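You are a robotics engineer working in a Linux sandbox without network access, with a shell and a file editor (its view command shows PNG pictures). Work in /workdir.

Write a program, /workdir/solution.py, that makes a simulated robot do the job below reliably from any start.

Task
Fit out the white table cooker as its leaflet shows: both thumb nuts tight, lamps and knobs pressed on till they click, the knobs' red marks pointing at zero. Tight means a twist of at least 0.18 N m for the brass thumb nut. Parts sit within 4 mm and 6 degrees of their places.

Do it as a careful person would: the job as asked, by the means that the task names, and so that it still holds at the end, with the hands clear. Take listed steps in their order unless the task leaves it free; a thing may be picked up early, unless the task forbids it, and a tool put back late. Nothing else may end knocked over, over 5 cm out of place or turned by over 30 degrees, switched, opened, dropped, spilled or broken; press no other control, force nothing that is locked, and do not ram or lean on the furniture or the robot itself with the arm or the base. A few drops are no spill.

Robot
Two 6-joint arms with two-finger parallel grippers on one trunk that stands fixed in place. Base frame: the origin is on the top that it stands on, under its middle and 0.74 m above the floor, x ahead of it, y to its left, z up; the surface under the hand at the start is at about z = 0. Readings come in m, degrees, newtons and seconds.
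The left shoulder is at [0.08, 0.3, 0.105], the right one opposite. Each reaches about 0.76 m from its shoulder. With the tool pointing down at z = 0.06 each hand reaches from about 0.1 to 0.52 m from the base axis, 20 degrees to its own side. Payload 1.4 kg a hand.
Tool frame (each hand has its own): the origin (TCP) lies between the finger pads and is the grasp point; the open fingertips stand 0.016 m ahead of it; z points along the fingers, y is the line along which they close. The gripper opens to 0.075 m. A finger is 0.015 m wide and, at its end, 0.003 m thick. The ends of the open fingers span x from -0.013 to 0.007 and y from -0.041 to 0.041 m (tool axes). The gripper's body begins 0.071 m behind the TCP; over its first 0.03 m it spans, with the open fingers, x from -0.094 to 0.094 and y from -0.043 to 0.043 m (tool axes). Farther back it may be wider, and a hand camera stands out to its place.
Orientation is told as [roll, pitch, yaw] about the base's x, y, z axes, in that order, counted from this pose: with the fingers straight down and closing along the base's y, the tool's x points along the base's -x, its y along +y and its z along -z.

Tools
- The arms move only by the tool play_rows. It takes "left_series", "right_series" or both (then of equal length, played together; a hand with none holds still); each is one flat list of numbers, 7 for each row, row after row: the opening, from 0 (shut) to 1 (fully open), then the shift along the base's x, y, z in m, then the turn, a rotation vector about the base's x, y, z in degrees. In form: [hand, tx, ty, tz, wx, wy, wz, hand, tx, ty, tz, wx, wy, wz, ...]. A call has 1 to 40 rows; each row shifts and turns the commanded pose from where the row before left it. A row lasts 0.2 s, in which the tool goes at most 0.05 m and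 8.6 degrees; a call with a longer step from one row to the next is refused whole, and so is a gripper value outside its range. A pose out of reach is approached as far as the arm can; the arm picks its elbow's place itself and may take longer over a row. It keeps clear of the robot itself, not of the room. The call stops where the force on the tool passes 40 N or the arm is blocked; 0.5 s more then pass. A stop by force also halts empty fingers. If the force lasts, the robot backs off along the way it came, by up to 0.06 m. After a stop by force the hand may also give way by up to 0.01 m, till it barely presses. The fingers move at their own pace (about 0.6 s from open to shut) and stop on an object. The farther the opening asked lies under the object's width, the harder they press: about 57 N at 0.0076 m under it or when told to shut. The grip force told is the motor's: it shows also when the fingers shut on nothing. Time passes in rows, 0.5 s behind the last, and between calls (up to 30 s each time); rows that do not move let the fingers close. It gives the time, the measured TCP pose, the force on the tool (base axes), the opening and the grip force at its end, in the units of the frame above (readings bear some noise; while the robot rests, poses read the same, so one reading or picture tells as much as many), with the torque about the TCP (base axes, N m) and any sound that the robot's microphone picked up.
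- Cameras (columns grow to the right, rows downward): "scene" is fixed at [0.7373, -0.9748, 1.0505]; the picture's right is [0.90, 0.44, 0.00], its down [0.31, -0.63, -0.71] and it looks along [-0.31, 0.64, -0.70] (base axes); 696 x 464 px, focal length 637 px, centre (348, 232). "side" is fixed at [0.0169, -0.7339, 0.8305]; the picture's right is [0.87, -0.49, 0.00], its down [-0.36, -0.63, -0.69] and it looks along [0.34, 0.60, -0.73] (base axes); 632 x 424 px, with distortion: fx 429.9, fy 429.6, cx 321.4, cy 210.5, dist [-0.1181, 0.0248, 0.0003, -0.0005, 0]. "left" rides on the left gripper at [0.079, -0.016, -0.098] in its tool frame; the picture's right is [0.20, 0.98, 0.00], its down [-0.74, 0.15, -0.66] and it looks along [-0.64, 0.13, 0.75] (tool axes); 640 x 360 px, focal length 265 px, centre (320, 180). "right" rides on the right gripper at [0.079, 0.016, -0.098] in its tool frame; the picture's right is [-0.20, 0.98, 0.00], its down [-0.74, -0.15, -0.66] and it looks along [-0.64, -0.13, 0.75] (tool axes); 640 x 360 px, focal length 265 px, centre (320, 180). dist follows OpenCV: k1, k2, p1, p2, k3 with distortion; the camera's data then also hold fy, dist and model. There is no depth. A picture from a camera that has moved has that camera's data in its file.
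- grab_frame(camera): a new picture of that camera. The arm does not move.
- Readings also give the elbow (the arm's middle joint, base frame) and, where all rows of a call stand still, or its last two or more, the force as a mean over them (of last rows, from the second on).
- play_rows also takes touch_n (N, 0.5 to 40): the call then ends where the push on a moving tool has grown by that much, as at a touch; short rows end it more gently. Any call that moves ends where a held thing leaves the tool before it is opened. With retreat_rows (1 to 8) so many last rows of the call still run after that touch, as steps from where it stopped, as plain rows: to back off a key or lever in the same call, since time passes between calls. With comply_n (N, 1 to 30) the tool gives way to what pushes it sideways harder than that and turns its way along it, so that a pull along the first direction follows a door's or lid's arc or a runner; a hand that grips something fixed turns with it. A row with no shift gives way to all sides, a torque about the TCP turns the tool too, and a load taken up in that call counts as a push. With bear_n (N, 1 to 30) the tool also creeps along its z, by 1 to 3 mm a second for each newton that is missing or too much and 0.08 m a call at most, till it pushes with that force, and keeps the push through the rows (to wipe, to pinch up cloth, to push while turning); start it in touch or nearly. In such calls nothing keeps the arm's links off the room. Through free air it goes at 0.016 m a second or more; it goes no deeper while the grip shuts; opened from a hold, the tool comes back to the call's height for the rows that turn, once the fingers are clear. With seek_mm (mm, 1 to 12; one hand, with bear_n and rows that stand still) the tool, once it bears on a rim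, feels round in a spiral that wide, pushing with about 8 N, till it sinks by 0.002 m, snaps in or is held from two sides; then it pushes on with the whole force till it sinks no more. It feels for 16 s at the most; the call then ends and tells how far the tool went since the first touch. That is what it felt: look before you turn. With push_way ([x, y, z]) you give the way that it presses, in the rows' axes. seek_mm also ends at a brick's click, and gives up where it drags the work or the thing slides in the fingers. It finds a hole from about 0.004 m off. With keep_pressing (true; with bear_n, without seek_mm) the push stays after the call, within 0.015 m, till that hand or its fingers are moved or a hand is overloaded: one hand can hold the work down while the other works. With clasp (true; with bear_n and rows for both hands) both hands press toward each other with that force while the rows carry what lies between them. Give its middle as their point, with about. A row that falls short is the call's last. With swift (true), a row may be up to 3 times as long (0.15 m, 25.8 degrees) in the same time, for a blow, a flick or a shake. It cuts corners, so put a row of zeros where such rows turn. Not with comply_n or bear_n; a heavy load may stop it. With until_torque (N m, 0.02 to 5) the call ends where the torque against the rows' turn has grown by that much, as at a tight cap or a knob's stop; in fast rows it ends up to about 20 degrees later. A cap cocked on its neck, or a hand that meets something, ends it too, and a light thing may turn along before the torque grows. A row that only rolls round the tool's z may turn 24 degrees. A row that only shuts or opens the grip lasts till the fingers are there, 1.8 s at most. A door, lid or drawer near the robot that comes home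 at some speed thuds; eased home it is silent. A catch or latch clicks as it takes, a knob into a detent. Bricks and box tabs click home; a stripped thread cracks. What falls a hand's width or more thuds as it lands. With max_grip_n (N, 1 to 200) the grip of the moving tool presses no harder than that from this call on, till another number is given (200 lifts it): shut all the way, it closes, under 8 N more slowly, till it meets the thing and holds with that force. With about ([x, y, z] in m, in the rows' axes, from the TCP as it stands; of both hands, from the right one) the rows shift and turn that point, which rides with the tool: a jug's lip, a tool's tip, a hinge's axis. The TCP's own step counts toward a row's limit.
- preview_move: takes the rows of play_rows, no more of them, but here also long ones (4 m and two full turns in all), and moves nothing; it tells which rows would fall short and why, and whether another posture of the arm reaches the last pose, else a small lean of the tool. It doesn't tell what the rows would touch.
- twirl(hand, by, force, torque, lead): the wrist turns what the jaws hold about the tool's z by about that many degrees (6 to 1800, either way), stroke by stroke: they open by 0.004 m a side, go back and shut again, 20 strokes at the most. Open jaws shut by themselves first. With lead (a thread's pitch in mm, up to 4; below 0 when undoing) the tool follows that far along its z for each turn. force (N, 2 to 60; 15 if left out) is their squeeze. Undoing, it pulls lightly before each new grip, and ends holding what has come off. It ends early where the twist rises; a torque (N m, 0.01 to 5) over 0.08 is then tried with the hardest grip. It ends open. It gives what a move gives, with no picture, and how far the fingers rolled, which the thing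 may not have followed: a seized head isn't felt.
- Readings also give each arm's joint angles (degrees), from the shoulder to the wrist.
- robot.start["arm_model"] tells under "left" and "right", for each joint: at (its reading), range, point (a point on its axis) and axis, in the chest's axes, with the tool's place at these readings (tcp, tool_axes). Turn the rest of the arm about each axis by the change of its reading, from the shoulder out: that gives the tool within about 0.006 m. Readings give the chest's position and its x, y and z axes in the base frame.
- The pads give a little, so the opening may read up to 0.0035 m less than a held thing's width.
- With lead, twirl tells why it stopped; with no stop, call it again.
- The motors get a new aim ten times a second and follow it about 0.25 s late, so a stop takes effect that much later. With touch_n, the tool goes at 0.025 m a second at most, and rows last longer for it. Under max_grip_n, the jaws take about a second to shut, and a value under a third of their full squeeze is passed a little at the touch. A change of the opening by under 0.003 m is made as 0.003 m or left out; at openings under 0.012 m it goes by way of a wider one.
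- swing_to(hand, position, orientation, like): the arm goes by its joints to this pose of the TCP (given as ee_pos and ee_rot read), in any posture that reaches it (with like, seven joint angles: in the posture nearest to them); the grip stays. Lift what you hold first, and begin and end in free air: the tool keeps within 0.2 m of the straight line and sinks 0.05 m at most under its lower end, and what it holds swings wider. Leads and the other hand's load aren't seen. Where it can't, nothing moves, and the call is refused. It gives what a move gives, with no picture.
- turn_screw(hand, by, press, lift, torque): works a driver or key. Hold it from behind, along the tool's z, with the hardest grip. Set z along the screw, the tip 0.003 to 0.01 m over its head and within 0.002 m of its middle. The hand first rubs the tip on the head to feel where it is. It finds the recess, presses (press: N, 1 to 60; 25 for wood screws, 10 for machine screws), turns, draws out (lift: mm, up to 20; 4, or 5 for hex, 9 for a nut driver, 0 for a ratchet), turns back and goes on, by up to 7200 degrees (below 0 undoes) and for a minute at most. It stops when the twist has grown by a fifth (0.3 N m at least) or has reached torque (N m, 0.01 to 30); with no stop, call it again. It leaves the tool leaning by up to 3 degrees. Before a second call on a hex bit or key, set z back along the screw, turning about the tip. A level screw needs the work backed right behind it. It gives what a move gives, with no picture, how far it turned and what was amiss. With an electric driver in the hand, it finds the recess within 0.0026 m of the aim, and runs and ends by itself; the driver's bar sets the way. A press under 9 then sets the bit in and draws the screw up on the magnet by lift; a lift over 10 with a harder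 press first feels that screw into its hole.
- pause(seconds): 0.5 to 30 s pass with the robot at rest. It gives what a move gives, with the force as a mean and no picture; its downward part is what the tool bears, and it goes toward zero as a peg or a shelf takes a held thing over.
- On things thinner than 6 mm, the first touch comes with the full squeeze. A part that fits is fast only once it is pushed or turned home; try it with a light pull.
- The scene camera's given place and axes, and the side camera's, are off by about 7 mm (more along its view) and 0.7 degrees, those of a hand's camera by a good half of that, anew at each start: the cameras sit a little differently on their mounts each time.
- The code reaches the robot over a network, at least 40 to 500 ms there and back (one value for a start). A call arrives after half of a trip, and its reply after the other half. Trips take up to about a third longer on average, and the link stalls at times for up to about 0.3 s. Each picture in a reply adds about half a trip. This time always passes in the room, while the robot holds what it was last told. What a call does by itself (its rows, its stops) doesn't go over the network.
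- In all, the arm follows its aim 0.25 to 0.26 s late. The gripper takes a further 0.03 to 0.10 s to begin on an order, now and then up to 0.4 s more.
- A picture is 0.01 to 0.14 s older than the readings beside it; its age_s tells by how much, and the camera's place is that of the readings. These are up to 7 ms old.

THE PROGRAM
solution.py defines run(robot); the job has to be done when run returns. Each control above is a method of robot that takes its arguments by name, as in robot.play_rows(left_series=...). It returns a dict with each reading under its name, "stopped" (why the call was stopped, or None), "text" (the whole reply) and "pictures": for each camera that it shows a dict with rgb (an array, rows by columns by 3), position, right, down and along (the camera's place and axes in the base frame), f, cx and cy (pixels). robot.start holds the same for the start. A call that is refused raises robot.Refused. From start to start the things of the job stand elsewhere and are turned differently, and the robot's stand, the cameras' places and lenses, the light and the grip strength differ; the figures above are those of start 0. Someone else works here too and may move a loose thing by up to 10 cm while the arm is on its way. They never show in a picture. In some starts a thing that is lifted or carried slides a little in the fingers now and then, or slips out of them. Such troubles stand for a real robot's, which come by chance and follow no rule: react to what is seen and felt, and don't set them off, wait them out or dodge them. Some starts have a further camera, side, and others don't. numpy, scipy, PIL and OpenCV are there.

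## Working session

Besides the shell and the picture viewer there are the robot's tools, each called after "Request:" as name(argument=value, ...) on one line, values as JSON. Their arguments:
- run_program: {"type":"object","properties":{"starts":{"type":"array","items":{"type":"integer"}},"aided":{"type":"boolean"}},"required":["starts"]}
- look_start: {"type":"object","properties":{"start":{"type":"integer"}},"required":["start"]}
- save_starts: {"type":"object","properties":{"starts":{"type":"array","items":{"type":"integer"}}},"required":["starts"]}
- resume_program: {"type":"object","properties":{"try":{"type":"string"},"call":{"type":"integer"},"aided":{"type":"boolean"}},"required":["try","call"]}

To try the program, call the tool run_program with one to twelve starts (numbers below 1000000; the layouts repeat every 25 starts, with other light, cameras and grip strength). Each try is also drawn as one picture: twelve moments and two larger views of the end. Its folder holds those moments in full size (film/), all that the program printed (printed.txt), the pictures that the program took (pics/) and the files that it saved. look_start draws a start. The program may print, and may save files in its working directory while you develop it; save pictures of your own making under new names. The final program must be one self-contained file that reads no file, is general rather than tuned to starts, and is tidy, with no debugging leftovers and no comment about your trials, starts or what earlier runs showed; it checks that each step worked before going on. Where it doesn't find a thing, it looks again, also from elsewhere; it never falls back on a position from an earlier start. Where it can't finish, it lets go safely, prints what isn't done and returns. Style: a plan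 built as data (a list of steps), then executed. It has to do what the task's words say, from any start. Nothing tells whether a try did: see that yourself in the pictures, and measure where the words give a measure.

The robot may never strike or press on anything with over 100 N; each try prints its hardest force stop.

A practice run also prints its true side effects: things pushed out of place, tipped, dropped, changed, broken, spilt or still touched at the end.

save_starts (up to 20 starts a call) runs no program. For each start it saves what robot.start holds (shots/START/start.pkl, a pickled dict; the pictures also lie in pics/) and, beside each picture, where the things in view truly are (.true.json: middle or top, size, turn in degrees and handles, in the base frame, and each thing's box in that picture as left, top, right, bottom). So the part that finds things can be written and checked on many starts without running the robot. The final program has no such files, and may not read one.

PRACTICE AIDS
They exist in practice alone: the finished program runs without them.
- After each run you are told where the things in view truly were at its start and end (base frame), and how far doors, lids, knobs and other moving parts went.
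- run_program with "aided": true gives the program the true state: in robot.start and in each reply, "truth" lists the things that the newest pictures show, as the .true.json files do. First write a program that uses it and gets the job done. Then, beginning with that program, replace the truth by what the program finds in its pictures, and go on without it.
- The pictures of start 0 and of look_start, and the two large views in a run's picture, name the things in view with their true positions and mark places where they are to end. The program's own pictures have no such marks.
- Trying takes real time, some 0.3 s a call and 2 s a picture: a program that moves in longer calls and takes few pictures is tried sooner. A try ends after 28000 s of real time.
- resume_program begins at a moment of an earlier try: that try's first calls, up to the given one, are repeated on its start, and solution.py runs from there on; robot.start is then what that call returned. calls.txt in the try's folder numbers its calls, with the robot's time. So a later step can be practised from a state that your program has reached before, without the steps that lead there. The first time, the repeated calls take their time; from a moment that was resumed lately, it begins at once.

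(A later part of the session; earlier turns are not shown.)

```bash
cd /workdir; wc -l src/*.py dev/*.py
```

```text
    98 src/a_base.py
   144 src/b_arm.py
   182 src/c_shape.py
   214 src/d_models.py
   190 src/e_vision.py
   299 src/f_world.py
   235 src/g_hand.py
   126 src/h_survey.py
   192 src/i_plan.py
    60 src/j_job.py
    30 dev/ba.py
     9 dev/ba2.py
    36 dev/bun.py
     2 dev/bun2.py
    59 dev/cal.py
    28 dev/data.py
    36 dev/exp7.py
    39 dev/fing.py
    20 dev/fric.py
    65 dev/hand0.py
    17 dev/jl.py
    28 dev/kfit.py
    25 dev/kfit2.py
    49 dev/kfit3.py
    74 dev/kin0.py
     6 dev/lib.py
    10 dev/mont.py
    23 dev/p1.py
    83 dev/pan0.py
    26 dev/rec.py
    10 dev/s1.py
    23 dev/s2.py
    11 dev/s3.py
     5 dev/show.py
    15 dev/st2.py
    17 dev/st3.py
    31 dev/stats.py
    36 dev/sv.py
    10 dev/t1.py
    38 dev/t2.py
    12 dev/t3.py
    11 dev/t4.py
    40 dev/t5.py
    17 dev/t6.py
    10 dev/t7.py
    16 dev/t8.py
    10 dev/t9.py
    13 dev/v7.py
  2730 total
```

```bash
cd /workdir; cat src/a_base.py src/b_arm.py src/c_shape.py
```

```text
import itertools
import math

import cv2
import numpy as np
from scipy import ndimage
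from scipy.spatial.transform import Rotation

cv2.setNumThreads(1)

MM = 0.001
DEG = math.pi / 180
EX, EY, EZ = np.eye(3)
HANDS = ("left", "right")
FAR = 9.0
TRACE = False


# ------------------------------------------------------------------------------------------------
# Frames
# ------------------------------------------------------------------------------------------------

def rot(w):
    """Rotation matrix of a rotation vector."""
    return cv2.Rodrigues(np.asarray(w, float))[0]


def rotvec(R):
    return Rotation.from_matrix(R[:3, :3]).as_rotvec()


def frame(R=None, p=(0, 0, 0)):
    T = np.eye(4)
    if R is not None:
        T[:3, :3] = R
    T[:3, 3] = p
    return T


def shift(x=0.0, y=0.0, z=0.0):
    return frame(None, (x, y, z))


def turn(axis, angle):
    return frame(rot(np.asarray(axis, float) * angle))


def inv(T):
    return frame(T[:3, :3].T, -T[:3, :3].T @ T[:3, 3])


def apply(T, X):
    return np.asarray(X) @ T[:3, :3].T + T[:3, 3]


def unit(v):
    v = np.asarray(v, float)
    return v / np.maximum(np.linalg.norm(v, axis=-1, keepdims=True), 1e-12)


def norm(v):
    return float(np.linalg.norm(v))


def wrap(angle, period=2 * math.pi):
    return (angle + period / 2) % period - period / 2


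def moved(T, step):
    """T shifted by step[:3] and turned about its own origin by step[3:], both in outer axes."""
    return frame(rot(step[3:]) @ T[:3, :3], T[:3, 3] + step[:3])


def gap(A, B):
    """The step that takes frame B to frame A."""
    return np.r_[A[:3, 3] - B[:3, 3], rotvec(A[:3, :3] @ B[:3, :3].T)]


def yaw_of(T):
    return math.atan2(T[1, 0] - T[0, 1], T[0, 0] + T[1, 1])


def angle_between(a, b):
    return math.atan2(norm(np.cross(a, b)), float(np.dot(a, b)))


def swing(a, b):
    """The shortest rotation that takes direction a to direction b."""
    axis = np.cross(a, b)
    if norm(axis) < 1e-9:
        axis = np.cross(a, EX if abs(a[0]) < 0.9 else EY)
    return rot(unit(axis) * angle_between(a, b))


def stiffness(shift_sd, turn_sd):
    """Information matrix of a pose that is known within these deviations."""
    sd = np.r_[np.broadcast_to(shift_sd, 3), np.broadcast_to(turn_sd, 3)]
    return np.diag(sd ** -2.0)


# ------------------------------------------------------------------------------------------------
# Arm geometry, and the errors that lie between its readings and its true pose
# ------------------------------------------------------------------------------------------------

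DOWN = np.diag([-1.0, 1.0, -1.0])
JOINT_LOW = np.array([-140, -60, -60, -178, -86, -118]) * DEG
JOINT_HIGH = np.array([140, 118, 85, -2, 88, 118]) * DEG
SHOULDER_OUT, UPPER_ARM, FOREARM, FOREARM_RISE, WRIST_DROP = 0.02, 0.264, 0.245, 0.06, 0.074
WRIST_TO_TCP = np.array([0.044, 0.0, 0.1663])
LINK_MASS = (1.47, 0.98, 0.47, 0.4, 0.75)


def about_axis(k, angle):
    """Rotation matrices about coordinate axis k, for an array of angles."""
    R = np.zeros(np.shape(angle) + (3, 3))
    i, j = (k + 1) % 3, (k + 2) % 3
    R[..., k, k] = 1
    R[..., i, i] = R[..., j, j] = np.cos(angle)
    R[..., j, i] = np.sin(angle)
    R[..., i, j] = -R[..., j, i]
    return R


class Arm:
    """Joint angles are as the motors read them; true poses are in the frame of the work."""

    BASE, OFFSET, SAG, PLAY, MOUNT = slice(0, 6), slice(6, 12), slice(12, 18), slice(18, 24), slice(24, 30)
    TYPICAL = np.r_[np.zeros(18), np.array([-0.146, 0, 0, 0, 0, 0]) * DEG, np.zeros(6)]
    SPREAD = np.r_[0.03, 0.03, 0.01, np.array([1.2, 1.2, 4]) * DEG, np.full(6, 2.2 * DEG),
                   np.array([0.001, 0.05, 0.05, 0.4, 0.5, 1.3]) * DEG, np.full(6, 0.08 * DEG),
                   np.full(3, 4 * MM), np.full(3, 0.35 * DEG)]

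    def __init__(self, shoulder, mount):
        self.shoulder, self.mount_drawn = np.array(shoulder), mount
        self.side = np.sign(self.shoulder[1])
        self.error, self.doubt = self.TYPICAL.copy(), np.diag(self.SPREAD ** 2)
        self.white = np.ones(3, np.float32)

    def chain(self, q):
        """Tool frames as read, with the point and axis of each joint, for an array of postures."""
        q = np.asarray(q)
        pitch = np.cumsum(q[..., 1:4], -1)
        heading = about_axis(2, q[..., 0])
        upper, fore, wrist = (heading @ about_axis(1, pitch[..., k]) for k in range(3))
        roll = wrist @ about_axis(0, q[..., 4])
        first = self.shoulder + 0 * heading[..., 0]
        second = first + SHOULDER_OUT * heading[..., 0]
        third = second + UPPER_ARM * upper[..., 2]
        fourth = third + FOREARM * fore[..., 0] + FOREARM_RISE * fore[..., 2]
        centre = fourth - WRIST_DROP * wrist[..., 2]
        T = np.zeros(q.shape[:-1] + (4, 4))
        T[..., :3, :3] = roll @ about_axis(2, q[..., 5]) @ DOWN
        T[..., :3, 3] = centre + T[..., :3, :3] @ WRIST_TO_TCP
        T[..., 3, 3] = 1
        across = heading[..., 1]
        return (T, np.stack([first, second, third, fourth, centre, centre], -2),
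                np.stack([heading[..., 2], across, across, across, wrist[..., 0], roll[..., 2]], -2))

    def solve(self, T):
        """Joint angles for an array of tool frames as read; NaN beyond the arm's length."""
        R = T[..., :3, :3]
        centre = T[..., :3, 3] - R @ WRIST_TO_TCP - self.shoulder
        heading = np.arctan2(centre[..., 1], centre[..., 0])
        M = about_axis(2, -heading) @ R @ DOWN
        pitch = np.arctan2(M[..., 0, 2], M[..., 2, 2])
        out = np.hypot(centre[..., 0], centre[..., 1]) - SHOULDER_OUT + WRIST_DROP * np.sin(pitch)
        up = centre[..., 2] + WRIST_DROP * np.cos(pitch)
        fore = math.hypot(FOREARM, FOREARM_RISE)
        cosine = (out ** 2 + up ** 2 - UPPER_ARM ** 2 - fore ** 2) / (2 * UPPER_ARM * fore)
        bend = np.arccos(np.where(np.abs(cosine) < 1, cosine, np.nan))
        lean = np.arctan2(out, up) - np.arctan2(fore * np.sin(bend), UPPER_ARM + fore * np.cos(bend))
        elbow = bend - math.atan2(FOREARM, FOREARM_RISE)
        return np.stack([heading, lean, elbow, pitch - lean - elbow, -np.arcsin(np.clip(M[..., 1, 2], -1, 1)),
                         np.arctan2(M[..., 1, 0], M[..., 1, 1])], -1)

    def weight_torque(self, q):
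        T, points, axes = self.chain(q)
        middles = [points[..., 1:3, :].mean(-2), points[..., 2:4, :].mean(-2), points[..., 4, :], points[..., 4, :],
                   T[..., :3, 3] + T[..., :3, :3] @ np.array([-0.03, 0, -0.1])]
        torque = np.zeros(np.shape(q))
        for link, (mass, middle) in enumerate(zip(LINK_MASS, middles)):
            lever = middle[..., None, :] - points
            torque[..., :link + 2] += 9.81 * mass * (lever[..., 0] * axes[..., 1]
                                                     - lever[..., 1] * axes[..., 0])[..., :link + 2]
        return torque

    def bend(self, q, way):
        return self.error[self.OFFSET] + self.error[self.SAG] * self.weight_torque(q) + self.error[self.PLAY] * way

    @property
    def base(self):
        return moved(frame(None, self.shoulder), self.error[self.BASE]) @ frame(None, -self.shoulder)

    @property
    def mount(self):
        return moved(self.mount_drawn, self.error[self.MOUNT])

    def tool(self, q, way=0):
        """True tool frames; way tells in which sense each joint moved last."""
        return self.base @ self.chain(q + self.bend(q, way))[0]

    def posture(self, T, way=0):
        """Joint readings at which the tool truly is at T."""
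        q = self.solve(inv(self.base) @ T)
        return q - self.bend(q - self.error[self.OFFSET], way)

    def jacobian(self, q, point=None):
        """Shift of a point (the TCP by default) and turn of the tool, for each joint's turn."""
        T, points, axes = self.chain(q)
        spot = T[:3, 3] if point is None else apply(T, point)
        return np.vstack([np.cross(axes, spot - points).T, axes.T])

    def camera_slopes(self, q, way):
        """The true camera frame and its change with each of the errors."""
        true = q + self.bend(q, way)
        base, T = self.base, self.tool(q, way)
        C = T @ self.mount
        by_base = np.eye(6)
        by_base[:3, 3:] = np.cross(np.eye(3), C[:3, 3] - apply(base, self.shoulder)).T
        by_joint = np.kron(np.eye(2), base[:3, :3]) @ self.jacobian(true, self.mount[:3, 3])
        return C, np.hstack([by_base, by_joint, by_joint * self.weight_torque(q), by_joint * way,
                             np.kron(np.eye(2), T[:3, :3])])

    def calibrate(self, sightings, mounts=()):
        """Fits the errors to lists of (q, way, camera frame, information) and of (mount frame, information)."""
        for _ in range(5):
            H = np.diag(self.SPREAD ** -2.0)
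            g = H @ (self.TYPICAL - self.error)
            for q, way, seen, information in sightings:
                C, slopes = self.camera_slopes(q, way)
                H += slopes.T @ information @ slopes
                g += slopes.T @ information @ gap(seen, C)
            for seen, information in mounts:
                H[self.MOUNT, self.MOUNT] += information
                g[self.MOUNT] += information @ gap(seen, self.mount)
            self.error = self.error + np.linalg.solve(H, g)
        self.doubt = np.linalg.inv(H)


def room_in_joints(q):
    """How far the joints are from their limits, for an array of postures."""
    return np.nan_to_num(np.minimum(q - JOINT_LOW, JOINT_HIGH - q), nan=-1).min(-1)


# ------------------------------------------------------------------------------------------------
# Paints, and shapes made of painted convex solids
# ------------------------------------------------------------------------------------------------

# Usual colour; spread of log brightness, of warmth (red to blue) and of greenness; warmth gained with brightness.
PAINTS = {
    "table": ((105, 88, 70), 0.34, 0.06, 0.020, -0.02),
    "board": ((133, 108, 80), 0.36, 0.07, 0.020, -0.05),
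    "edge": ((80, 60, 40), 0.35, 0.10, 0.022, 0.0),
    "bore": ((33, 24, 17), 0.45, 0.30, 0.080, 0.2),
    "room": ((135, 135, 133), 0.35, 0.09, 0.025, 0.0),
    "finger": ((52, 52, 51), 0.35, 0.05, 0.018, 0.0),
    "rim": ((190, 190, 185), 0.22, 0.04, 0.015, -0.06),
    "wall": ((104, 102, 96), 0.28, 0.08, 0.015, -0.1),
    "floor": ((110, 118, 124), 0.20, 0.025, 0.013, -0.03),
    "black": ((29, 28, 27), 0.38, 0.12, 0.025, 0.05),
    "steel": ((77, 84, 88), 0.25, 0.07, 0.015, 0.1),
    "shine": ((135, 137, 137), 0.33, 0.07, 0.015, 0.0),
    "mirror": ((102, 87, 68), 0.36, 0.20, 0.025, -0.1),
    "plate": ((125, 130, 133), 0.33, 0.07, 0.018, 0.0),
    "spring": ((70, 68, 68), 0.42, 0.12, 0.020, -0.1),
    "yellow": ((160, 134, 40), 0.36, 0.20, 0.045, -0.25),
    "brass": ((132, 103, 35), 0.40, 0.20, 0.04, -0.4),
    "white": ((160, 158, 152), 0.33, 0.06, 0.015, -0.15),
    "ceramic": ((122, 117, 107), 0.36, 0.06, 0.015, -0.12),
    "lid": ((114, 108, 101), 0.28, 0.04, 0.015, -0.12),
    "case": ((34, 29, 24), 0.28, 0.13, 0.025, 0.0),
    "blue": ((74, 96, 142), 0.34, 0.18, 0.028, 0.5),
    "red": ((180, 59, 51), 0.28, 0.16, 0.06, -0.55),
    "orange": ((203, 141, 46), 0.24, 0.20, 0.035, -0.7),
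    "ring": ((168, 169, 174), 0.20, 0.03, 0.013, -0.05),
    "coil": ((105, 106, 110), 0.33, 0.03, 0.015, 0.0),
    "liner": ((75, 74, 75), 0.33, 0.08, 0.016, 0.0),
    "panel": ((68, 68, 71), 0.32, 0.04, 0.016, 0.0),
}
PAINT = {name: k for k, name in enumerate(PAINTS)}
COLOUR, SHADE, WARMTH, GREENNESS, WARMING = (np.array(column, float) for column in zip(*PAINTS.values()))


class Solid:
    """A convex solid between two rings of corners, with a paint for its sides and one for its top."""

    def __init__(self, low, high, paint, top=None, smooth=False, step=1.5 * MM):
        self.low, self.high = np.array(low, float), np.array(high, float)
        self.paint, self.top, self.smooth, self.step = paint, top or paint, smooth, step

    def at(self, T):
        return Solid(apply(T, self.low), apply(T, self.high), self.paint, self.top, self.smooth, self.step)


def box(x, y, z, paint, **options):
    """A box from its ranges in millimetres."""
    ring = [(x[0], y[0]), (x[1], y[0]), (x[1], y[1]), (x[0], y[1])]
    low, high = (np.array([(a, b, c) for a, b in ring]) * MM for c in z)
    return Solid(low, high, paint, **options)


def drum(radius, z, paint, centre=(0, 0), taper=0.0, sides=16, **options):
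    """An upright cylinder, cone or (with few sides) prism; millimetres."""
    a = np.arange(sides) * 2 * math.pi / sides
    smooth = sides > 8
    grow = 2 / (1 + math.cos(math.pi / sides)) if smooth else 1
    low, high = (np.c_[centre[0] + r * grow * np.cos(a), centre[1] + r * grow * np.sin(a), np.full(sides, c)] * MM
                 for r, c in zip((radius, radius - taper), z))
    return Solid(low, high, paint, smooth=smooth, **options)


def hoop(inner, outer, z, paint, sides=32, **options):
    """A ring wall made of wedges; millimetres."""
    a = math.pi / sides
    grow = 2 / (1 + math.cos(a))
    ring = [(r * math.cos(a), r * math.sin(s * a)) for r, s in ((inner, -1), (outer, -1), (outer, 1), (inner, 1))]
    wedge = Solid(*(np.array([(x * grow, y * grow, c) for x, y in ring]) * MM for c in z), paint, **options)
    return [wedge.at(turn(EZ, 2 * a * k)) for k in range(sides)]


class Shape:
    """Solids with what is needed to cast rays at them and to draw their edges."""

    def __init__(self, solids):
        self.solids = list(solids)
        width = max(len(s.low) for s in self.solids) + 2
        count = len(self.solids)
        self.normal, self.offset = np.zeros((count, width, 3)), np.ones((count, width))
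        self.paint = np.zeros((count, width), int)
        self.centre, self.radius = np.zeros((count, 3)), np.zeros(count)
        edges = []
        for i, s in enumerate(self.solids):
            n = len(s.low)
            corners = np.vstack([s.low, s.high])
            centre = self.centre[i] = corners.mean(0)
            self.radius[i] = np.linalg.norm(corners - centre, axis=1).max()
            low2, high2 = np.roll(s.low, -1, 0), np.roll(s.high, -1, 0)
            normals = unit(np.vstack([np.cross(high2 - s.low, s.high - low2),
                                      np.cross(s.low, low2).sum(0), np.cross(s.high, high2).sum(0)]))
            spots = np.vstack([(s.low + low2 + s.high + high2) / 4, s.low.mean(0), s.high.mean(0)])
            normals *= np.sign(np.sum(normals * (spots - centre), 1))[:, None]
            self.normal[i, :n + 2], self.offset[i, :n + 2] = normals, np.sum(normals * spots, 1)
            self.paint[i, :n + 1], self.paint[i, n + 1] = PAINT[s.paint], PAINT[s.top]
            side = np.arange(n)
            begin, end = np.vstack([s.low, s.high, s.low]), np.vstack([low2, high2, s.high])
            one, two = np.r_[side, side, side], np.r_[side * 0 + n, side * 0 + n + 1, np.roll(side, 1)]
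            length = np.linalg.norm(end - begin, axis=1)
            pieces = np.maximum(np.round(length / s.step), length > 0.6 * MM).astype(int)
            pieces[:n] *= length[-1] > 0.3 * MM
            k = np.repeat(np.arange(3 * n), pieces)
            along = (np.arange(len(k)) - np.repeat(np.cumsum(pieces) - pieces, pieces) + 0.5) / pieces[k]
            edges.append(np.c_[begin[k] + along[:, None] * (end - begin)[k], unit(end - begin)[k],
                               normals[one[k]], normals[two[k]], s.smooth & (k >= 2 * n)])
        edges = np.vstack(edges)
        self.points, self.tangents = edges[:, 0:3], edges[:, 3:6]
        self.face_a, self.face_b, self.smooth = edges[:, 6:9], edges[:, 9:12], edges[:, 12] > 0
        self.corners = np.vstack([np.vstack([s.low, s.high]) for s in self.solids])
        self.middle = (self.corners.min(0) + self.corners.max(0)) / 2
        self.reach = np.linalg.norm(self.corners - self.middle, axis=1).max()

    def skin(self, count=100):
        """Samples of the outer surface, enough of each paint: points, normals, paints and areas."""
        rng = np.random.default_rng(0)
        quads, normals, paints = [], [], []
        for s, normal, paint in zip(self.solids, self.normal, self.paint):
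            n = len(s.low)
            for a, b, faces in ((s.low, s.high, np.arange(n)), (s.low, s.low * 0 + s.low.mean(0), [n] * n),
                                (s.high, s.high * 0 + s.high.mean(0), [n + 1] * n)):
                quads.append(np.stack([a, np.roll(a, -1, 0), np.roll(b, -1, 0), b], 1))
                normals.append(normal[faces])
                paints.append(paint[faces])
        quads, normals, paints = np.vstack(quads), np.vstack(normals), np.concatenate(paints)
        corners = np.vstack([quads[:, :3], quads[:, [0, 2, 3]]])
        areas = np.linalg.norm(np.cross(corners[:, 1] - corners[:, 0], corners[:, 2] - corners[:, 0]), axis=1) / 2
        k = np.searchsorted(np.cumsum(areas), (np.arange(40 * count) + 0.5) * areas.sum() / (40 * count))
        points = np.einsum("nk,nkc->nc", rng.dirichlet(np.ones(3), len(k)), corners[k])
        normals, paints = normals[k % len(quads)], paints[k % len(quads)]
        outside = np.ones(len(k), bool)
        for normal, offset in zip(self.normal, self.offset):
            outside &= ((points + 0.05 * MM * normals) @ normal.T > offset).any(1)
        chosen, shares = [], []
        for paint in np.unique(paints[outside]):
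            own = np.flatnonzero(outside & (paints == paint))
            number = min(len(own), max(14, count * len(own) // outside.sum()))
            chosen += list(own[((np.arange(number) + 0.5) * len(own) / number).astype(int)])
            shares += [len(own) / number * areas.sum() / len(k)] * number
        return points[chosen], normals[chosen], paints[chosen], np.array(shares)

    def cast(self, eye, rays):
        """Distance, paint and normal of what each unit ray hits first; FAR and -1 for a miss."""
        to = self.centre - eye
        reach = rays @ to.T
        ray, solid = np.nonzero((reach * reach > np.sum(to * to, 1) - self.radius ** 2) & (reach > -self.radius))
        rate = np.einsum("pkc,pc->pk", self.normal[solid], rays[ray])
        room = (self.offset - self.normal @ eye)[solid]
        t = room / np.where(np.abs(rate) < 1e-12, 1e-12, rate)
        enter = np.where(rate <= -1e-12, t, -np.inf)
        face = enter.argmax(1)
        near = enter[np.arange(len(face)), face]
        hit = np.flatnonzero((near < np.where(rate > -1e-12, t, np.inf).min(1, initial=np.inf)) & (near > 0))
        hit = hit[np.argsort(-near[hit])]
        depth, paint, normal = np.full(len(rays), FAR), np.full(len(rays), -1), np.zeros((len(rays), 3))
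        depth[ray[hit]] = near[hit]
        paint[ray[hit]] = self.paint[solid[hit], face[hit]]
        normal[ray[hit]] = self.normal[solid[hit], face[hit]]
        return depth, paint, normal

    def outline(self, eye, keep=True):
        """Edge samples that show from the eye: indices, outward directions, paints inside and outside."""
        sight = self.points - eye
        a, b = np.sum(sight * self.face_a, 1) < 0, np.sum(sight * self.face_b, 1) < 0
        k = np.flatnonzero(((a != b) | (a & b & ~self.smooth)) & keep)
        distance = np.linalg.norm(sight[k], axis=1)
        rays = sight[k] / distance[:, None]
        cross = np.cross(rays, self.tangents[k])
        steep = np.linalg.norm(cross, axis=1) > 0.25
        cross = unit(cross)
        cross *= np.where(np.sum(cross * (self.face_a[k] + self.face_b[k]), 1) < 0, -1, 1)[:, None]
        both = self.cast(eye, unit(np.vstack([rays - 0.0015 * cross, rays + 0.0015 * cross])))
        (d1, d2), (p1, p2), (n1, n2) = (np.split(column, 2) for column in both)
        own = np.abs(np.minimum(d1, d2) - distance) < 2 * MM
        real = (p1 != p2) | (np.sum(n1 * n2, 1) < 0.8) | (np.abs(d1 - d2) > 3 * MM)
        good = own & real & steep & (p1 >= 0)
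        return k[good], cross[good], p1[good], p2[good]
```

```bash
cd /workdir; cat src/d_models.py
```

```text
# ------------------------------------------------------------------------------------------------
# The things, in millimetres
# ------------------------------------------------------------------------------------------------

# Cross-sections of a finger from the tip back: z, camera side, far side, thickness at each of the two.
FINGER = np.array([[14.2, 6.2, -5.3, 2.7, 2], [-8.5, 5.8, -23.6, 6.7, 4], [-25, 7, -34.2, 11.2, 6],
                   [-42.5, 6.4, -49.2, 20.4, 8], [-56, 9, -62, 23, 10], [-68, 15, -94, 24, 12]])


def gripper_solids(side, width):
    """The fingers and what the hand's own camera sees of the body, in the tool frame."""
    half = width / 2 / MM
    solids = [box((-60, 22), (-48, 48), (-92, -66), "finger", step=FAR)]
    for s in (1, -1):
        rings = [np.array([(back, s * half, z), (front, s * half, z), (front, s * (half + thick), z),
                           (back, s * (half + thin), z)]) * MM for z, front, back, thick, thin in FINGER]
        solids += [Solid(a, b, "finger") for a, b in zip(rings, rings[1:])]
        solids.append(box((-60, 17), sorted((s * (half - 40), s * (half + 31))), (-76, -62), "finger", step=FAR))
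    return solids


REGULATOR_AT, CAPACITOR_AT, TERMINAL_AT, ELEMENT_AT, STUD_AT = (106, 98), (66, 0), (-112, 0), (-14, 98), (106, 166)
LAMP_AT = 28
PEGS_AT = [(ELEMENT_AT[0] + 52 * math.cos(a * DEG), s * ELEMENT_AT[1] + 52 * math.sin(a * DEG))
           for s in (1, -1) for a in (120, 240, 0)]


def pan_solids():
    solids = [box((-142, 142), (-202, 202), (5, 8), "floor", step=FAR)]
    pockets = [(CAPACITOR_AT, 8.5, 14, 8.4), (TERMINAL_AT, 12, 22, 10.3)]
    for s in (1, -1):
        solids += [box(sorted((s * 143, s * 140)), (-203, 203), (5, 29), "wall", top="rim", step=5 * MM),
                   box((-143, 143), sorted((s * 203, s * 200)), (5, 29), "wall", top="rim", step=5 * MM),
                   drum(8, (8, 39), "steel", (STUD_AT[0], s * STUD_AT[1]), sides=6, top="shine"),
                   drum(2.5, (39, 53), "shine", (STUD_AT[0], s * STUD_AT[1]), sides=10)]
        solids += [drum(3, (8, 42), "steel", (-110.4, s * ELEMENT_AT[1] + y), sides=10, top="shine")
                   for y in (-23.5, 23.5)]
        for angle in (45, 135, 225, 315):
            place = shift(ELEMENT_AT[0] * MM, s * ELEMENT_AT[1] * MM) @ turn(EZ, angle * DEG)
            stem, flare = box((84, 85.5), (-6, 6), (8, 34), "steel"), box((87.7, 89), (-6, 6), (0, 39), "steel")
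            solids += [stem.at(place), Solid(stem.high, flare.high, "shine").at(place)]
        pockets.append(((REGULATOR_AT[0], s * REGULATOR_AT[1]), 18, 22, 10.4))
    for ((x, y), wide, long, mouth), s in itertools.product(pockets, (1, -1)):
        solids.append(box((x - wide - 2.6, x + wide + 2.6), sorted((y + s * long, y + s * (long + 2.6))), (8, 14),
                          "black", step=2.1 * MM))
        solids += [box(sorted((x + r * wide, x + r * (wide + 2.6))), sorted((y + s * mouth, y + s * (long + 2.6))),
                       (8, 14), "black", step=2.1 * MM) for r in (1, -1)]
    return solids + [drum(3.5, (8, 18.5), "steel", at, sides=10, top="shine") for at in PEGS_AT]


def board_solids(long, wide):
    return [box((-long, long), (-wide, wide), (0, 7.6), "edge", top="board", step=6 * MM)]


def rack_solids():
    """The board with the holder for the lamps and the pegs for the springs."""
    solids = board_solids(174.5, 99.5) + [box((71.4, 165.8), (55.1, 84.8), (7, 28), "edge", top="board", step=3 * MM)]
    for x in (94, 146):
        solids.append(drum(5.6, (27, 28.1), "bore", (x, 70), sides=10))
        solids += [drum(3.2, (7, 16), "edge", (x, y), top="board", sides=10) for y in (-70, -24, 22)]
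    return solids


def rest_solids():
    return board_solids(28, 197) + [box((-22, 22), (y - 9, y + 9), (7, 24), "edge") for y in (-130, 130)]


def bench_solids():
    """The bench top, with its origin on the front edge."""
    return [box((-1000, 0), (-1000, 1000), (-40, 0), "table", step=10 * MM)]


def stand_solids():
    """The robot's own pole, and the plates and feet of its arms."""
    solids = [drum(57, (0, 45), "liner", step=FAR), drum(40, (45, 400), "liner", step=FAR)]
    for y in (-300, 300):
        solids += [box((22, 98), (y - 100, y + 100), (0, 6), "panel", step=FAR),
                   drum(48, (6, 160), "finger", (60, y), step=FAR)]
    return solids


def regulator_solids():
    solids = [box((-16.8, 16.8), (-20.8, 20.8), (0, 17.2), "case"),
              box((-16.8, 16.8), (-20.8, 20.8), (17.2, 23), "mirror", top="plate"),
              box((7.4, 16.4), (-19.8, 19.8), (22, 23.1), "blue"), box((15, 16.9), (-16, 16), (5, 13.6), "blue"),
              drum(3, (23, 46.5), "mirror", sides=10, top="shine")]
    return solids + [box((-13.8, -12.8), (y - 3, y + 3), (23, 26), "brass") for y in (-13.8, 13.8)]


def terminal_solids():
    solids = [box((-10.8, 10.8), (-20.8, 20.8), (0, 18.6), "white")]
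    for y in (-13, 0, 13):
        solids += [drum(3.3, (18, 18.9), "brass", (0, y), sides=10),
                   drum(2.8, (-10.9, 10.9), "black", (-7.8, y), sides=10).at(turn(EY, 90 * DEG))]
    return solids


def element_solids():
    solids = hoop(68.6, 80.7, (8.7, 27.2), "liner", top="ring", step=4 * MM)
    solids += hoop(80.7, 82.6, (0, 19), "mirror", step=4 * MM)
    return solids + [drum(80, (0, 8.7), "coil", step=FAR), box((-105.2, -84.4), (-17.8, 17.8), (6, 24.4), "ceramic"),
                     box((-102.2, -87.4), (-14.8, 14.8), (24, 24.9), "lid"),
                     box((-69, 25), (-1.6, 1.6), (17, 20), "rim", step=4 * MM)]


def panel_solids():
    solids = [box((-28, 28), (-185, 185), (0, 3), "panel", step=4 * MM)]
    for s, paint in ((-1, "orange"), (1, "red")):
        solids += [drum(11.3, (2, 3.1), paint, (0, s * LAMP_AT)), drum(5.5, (2, 3.2), "bore", (0, s * LAMP_AT)),
                   drum(4.9, (2, 3.1), "bore", (0, s * REGULATOR_AT[1]), sides=12),
                   drum(3.5, (2, 3.1), "bore", (0, s * STUD_AT[1]), sides=10)]
    return solids


def nut_solids():
    return [drum(13.1, (5, 14), "brass", sides=20), drum(6.2, (0, 5), "brass"),
            drum(2.6, (-0.1, 14.1), "bore", sides=10)]


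def lamp_solids(paint):
    return [drum(3.3, (0, 4), "black", taper=-1.4, sides=12), drum(4.7, (4, 17), "black", sides=12),
            drum(7.6, (17, 19), "mirror"), drum(7.3, (19, 27.3), paint)]


def knob_solids():
    return [drum(16.8, (0, 16.8), "white", taper=0.4, sides=24), box((-15.2, -1.7), (-1.4, 1.4), (16, 17), "red"),
            box((-17, -14), (-1.4, 1.4), (5, 16), "red"), drum(3.2, (-0.1, 1), "bore", sides=10)]


class Kind:
    """A sort of thing: its shape, the turns that leave it the same, how it may lie and how it may be held.

    ups are its own directions that may point up at rest; rests those with which it may be put down.
    A pinch is a point (mm), the direction along
    which the fingers close on it, the width there, and how far past the point their tips may reach.
    alike are the moves that keep its outline; the paints in marks, seen against those in plain, tell them apart.
    """

    def __init__(self, name, solids, same=1, either_end=False, is_round=False, ups=(EZ,), pinches=(), mass=0.0,
                 alike=(), marks=(), plain=(), rests=None):
        self.name, self.shape, self.is_round, self.mass = name, Shape(solids), is_round, mass
        self.ups = [unit(up) for up in ups]
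        self.rests = [unit(up) for up in rests or ups]
        self.spins = same > 2
        turns = [turn(EZ, 2 * math.pi * k / same) for k in range(same)]
        flip = frame(None, self.shape.middle) @ turn(EX, math.pi) @ frame(None, -self.shape.middle)
        self.same = np.array(turns + [flip @ T for T in turns] * either_end)
        self.skin = self.shape.skin(300 if self.shape.reach > 0.05 else 100)
        self.feet = self.shape.points[::len(self.shape.points) // 120 + 1]
        self.alike = np.array(alike)
        if marks:
            dense = self.shape.skin(600)
            marked = np.isin(dense[2], [PAINT[name] for name in marks])
            self.marks, self.plain = [column[marked] for column in dense], np.array([PAINT[name] for name in plain])
        if not pinches:
            return
        grasps = []
        angles = np.arange(-15, 16, 7.5) if mass else np.arange(-180, 180, 7.5)
        for (point, closing, width, depths), sense, angle in itertools.product(pinches, (1, -1), angles * DEG):
            across = sense * unit(closing)
            along = rot(across * angle) @ -EZ
            grasps += [(frame(np.c_[np.cross(across, along), across, along],
                              np.array(point) * MM + along * (depth * MM - FINGERTIP)), width * MM, depth * MM)
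                       for depth in depths]
        self.grasps, self.widths, self.depths = map(np.array, zip(*grasps))

    def resting(self, up, yaw=0.0, spin=0.0):
        """Its frames, for arrays of angles, with the middle above the origin and the lowest corner at height 0."""
        tipped = swing(up, EZ)
        T = np.zeros(np.shape(yaw) + (4, 4))
        T[..., :3, :3] = about_axis(2, yaw) @ tipped @ about_axis(2, spin + 0 * yaw)
        T[..., :2, 3] = -(T[..., :3, :3] @ self.shape.middle)[..., :2]
        T[..., 2, 3], T[..., 3, 3] = -(self.shape.corners @ tipped[2]).min(), 1
        return T


def all_round(radius, height, width, depths, count):
    """Pinches at equal angles about a thing's axis."""
    return [((radius * math.cos(a), radius * math.sin(a), height), (math.cos(a), math.sin(a), 0), width, depths)
            for a in np.arange(count) * (2 if radius else 1) * math.pi / count]


def turns_about(axis, count, height=0.0):
    """Turns at equal angles about an axis through a point of a thing's own z axis."""
    return [shift(z=height * MM) @ turn(axis, 2 * math.pi * k / count) @ shift(z=-height * MM) for k in range(count)]


FINGERTIP = 15 * MM
PAN, BOARD, RACK = Kind("pan", pan_solids()), Kind("board", board_solids(173, 105)), Kind("rack", rack_solids())
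REST, STAND, BENCH = Kind("rest", rest_solids()), Kind("stand", stand_solids()), Kind("bench", bench_solids())
SPRING = Kind("support spring", [drum(7.2, (0, 19.8), "spring")], 24, True, True, (EZ, EX),
              [((0, 0, z), EY, 15, (3, 7)) for z in (10, 14)])
CAPACITOR = Kind("capacitor", [box((-7.4, 7.4), (-12.9, 12.9), (0, 22), "yellow")], 2, True, False, (EZ, EX, EY),
                 [((0, 0, z), way, width, (3, 7)) for z in (11, 15) for way, width in ((EX, 15), (EY, 26))])
TERMINAL = Kind("terminal block", terminal_solids(), 2, ups=(EZ, EX, EY, -EZ),
                pinches=[((0, 0, z), way, width, (3, 7)) for z in (10, 14) for way, width in ((EX, 22), (EY, 42))],
                alike=turns_about(EY, 4, 9.3), marks=("brass", "black"), plain=("white",))
REGULATOR = Kind("energy regulator", regulator_solids(), ups=(EZ, EX, -EX, EY, -EY),
                 pinches=[((0, 0, z), way, width, (3, 7)) for z in (12, 16) for way, width in ((EX, 34), (EY, 42))],
                 alike=turns_about(EZ, 2), marks=("blue",), plain=("case", "plate", "mirror"))
ELEMENT = Kind("element", element_solids(), is_round=True, pinches=all_round(75.5, 19, 14, (8,), 24), mass=0.3,
               alike=turns_about(EZ, 120), marks=("lid",), plain=("table", "board", "ring", "coil", "panel"))
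PANEL = Kind("control panel", panel_solids(), mass=0.17,
             pinches=[((0, y, 1.5), EX, 56, (9,)) for y in (-50, -25, 0, 25, 50)], marks=("orange", "red"), plain=("panel",),
             alike=[shift(y=y * MM) @ T for y in range(-150, 151, 3) for T in turns_about(EZ, 2)])
NUT = Kind("thumb nut", nut_solids(), 24, False, True, (EZ, -EZ, EX, (5, 0, 7)), [((0, 0, 9.5), EY, 26, (3, 6))],
           rests=(EZ, EX))
LAMPS = {paint: Kind(paint + " lamp", lamp_solids(paint), 24, False, True, (EZ, -EZ, (5, 0, 1)),
                     [((0, 0, 23), EY, 15, (3, 5)), ((0, 0, 9), EY, 10, (3,))], rests=((5, 0, 1),))
         for paint in ("orange", "red")}
KNOB = Kind("knob", knob_solids(), 1, False, True, (EZ, -EZ, EX), all_round(0, 9.5, 34, (3, 7), 12),
            alike=[A @ B for A in turns_about(EX, 2, 8.4) for B in turns_about(EZ, 90)], marks=("red", "bore"), plain=("white",))
```

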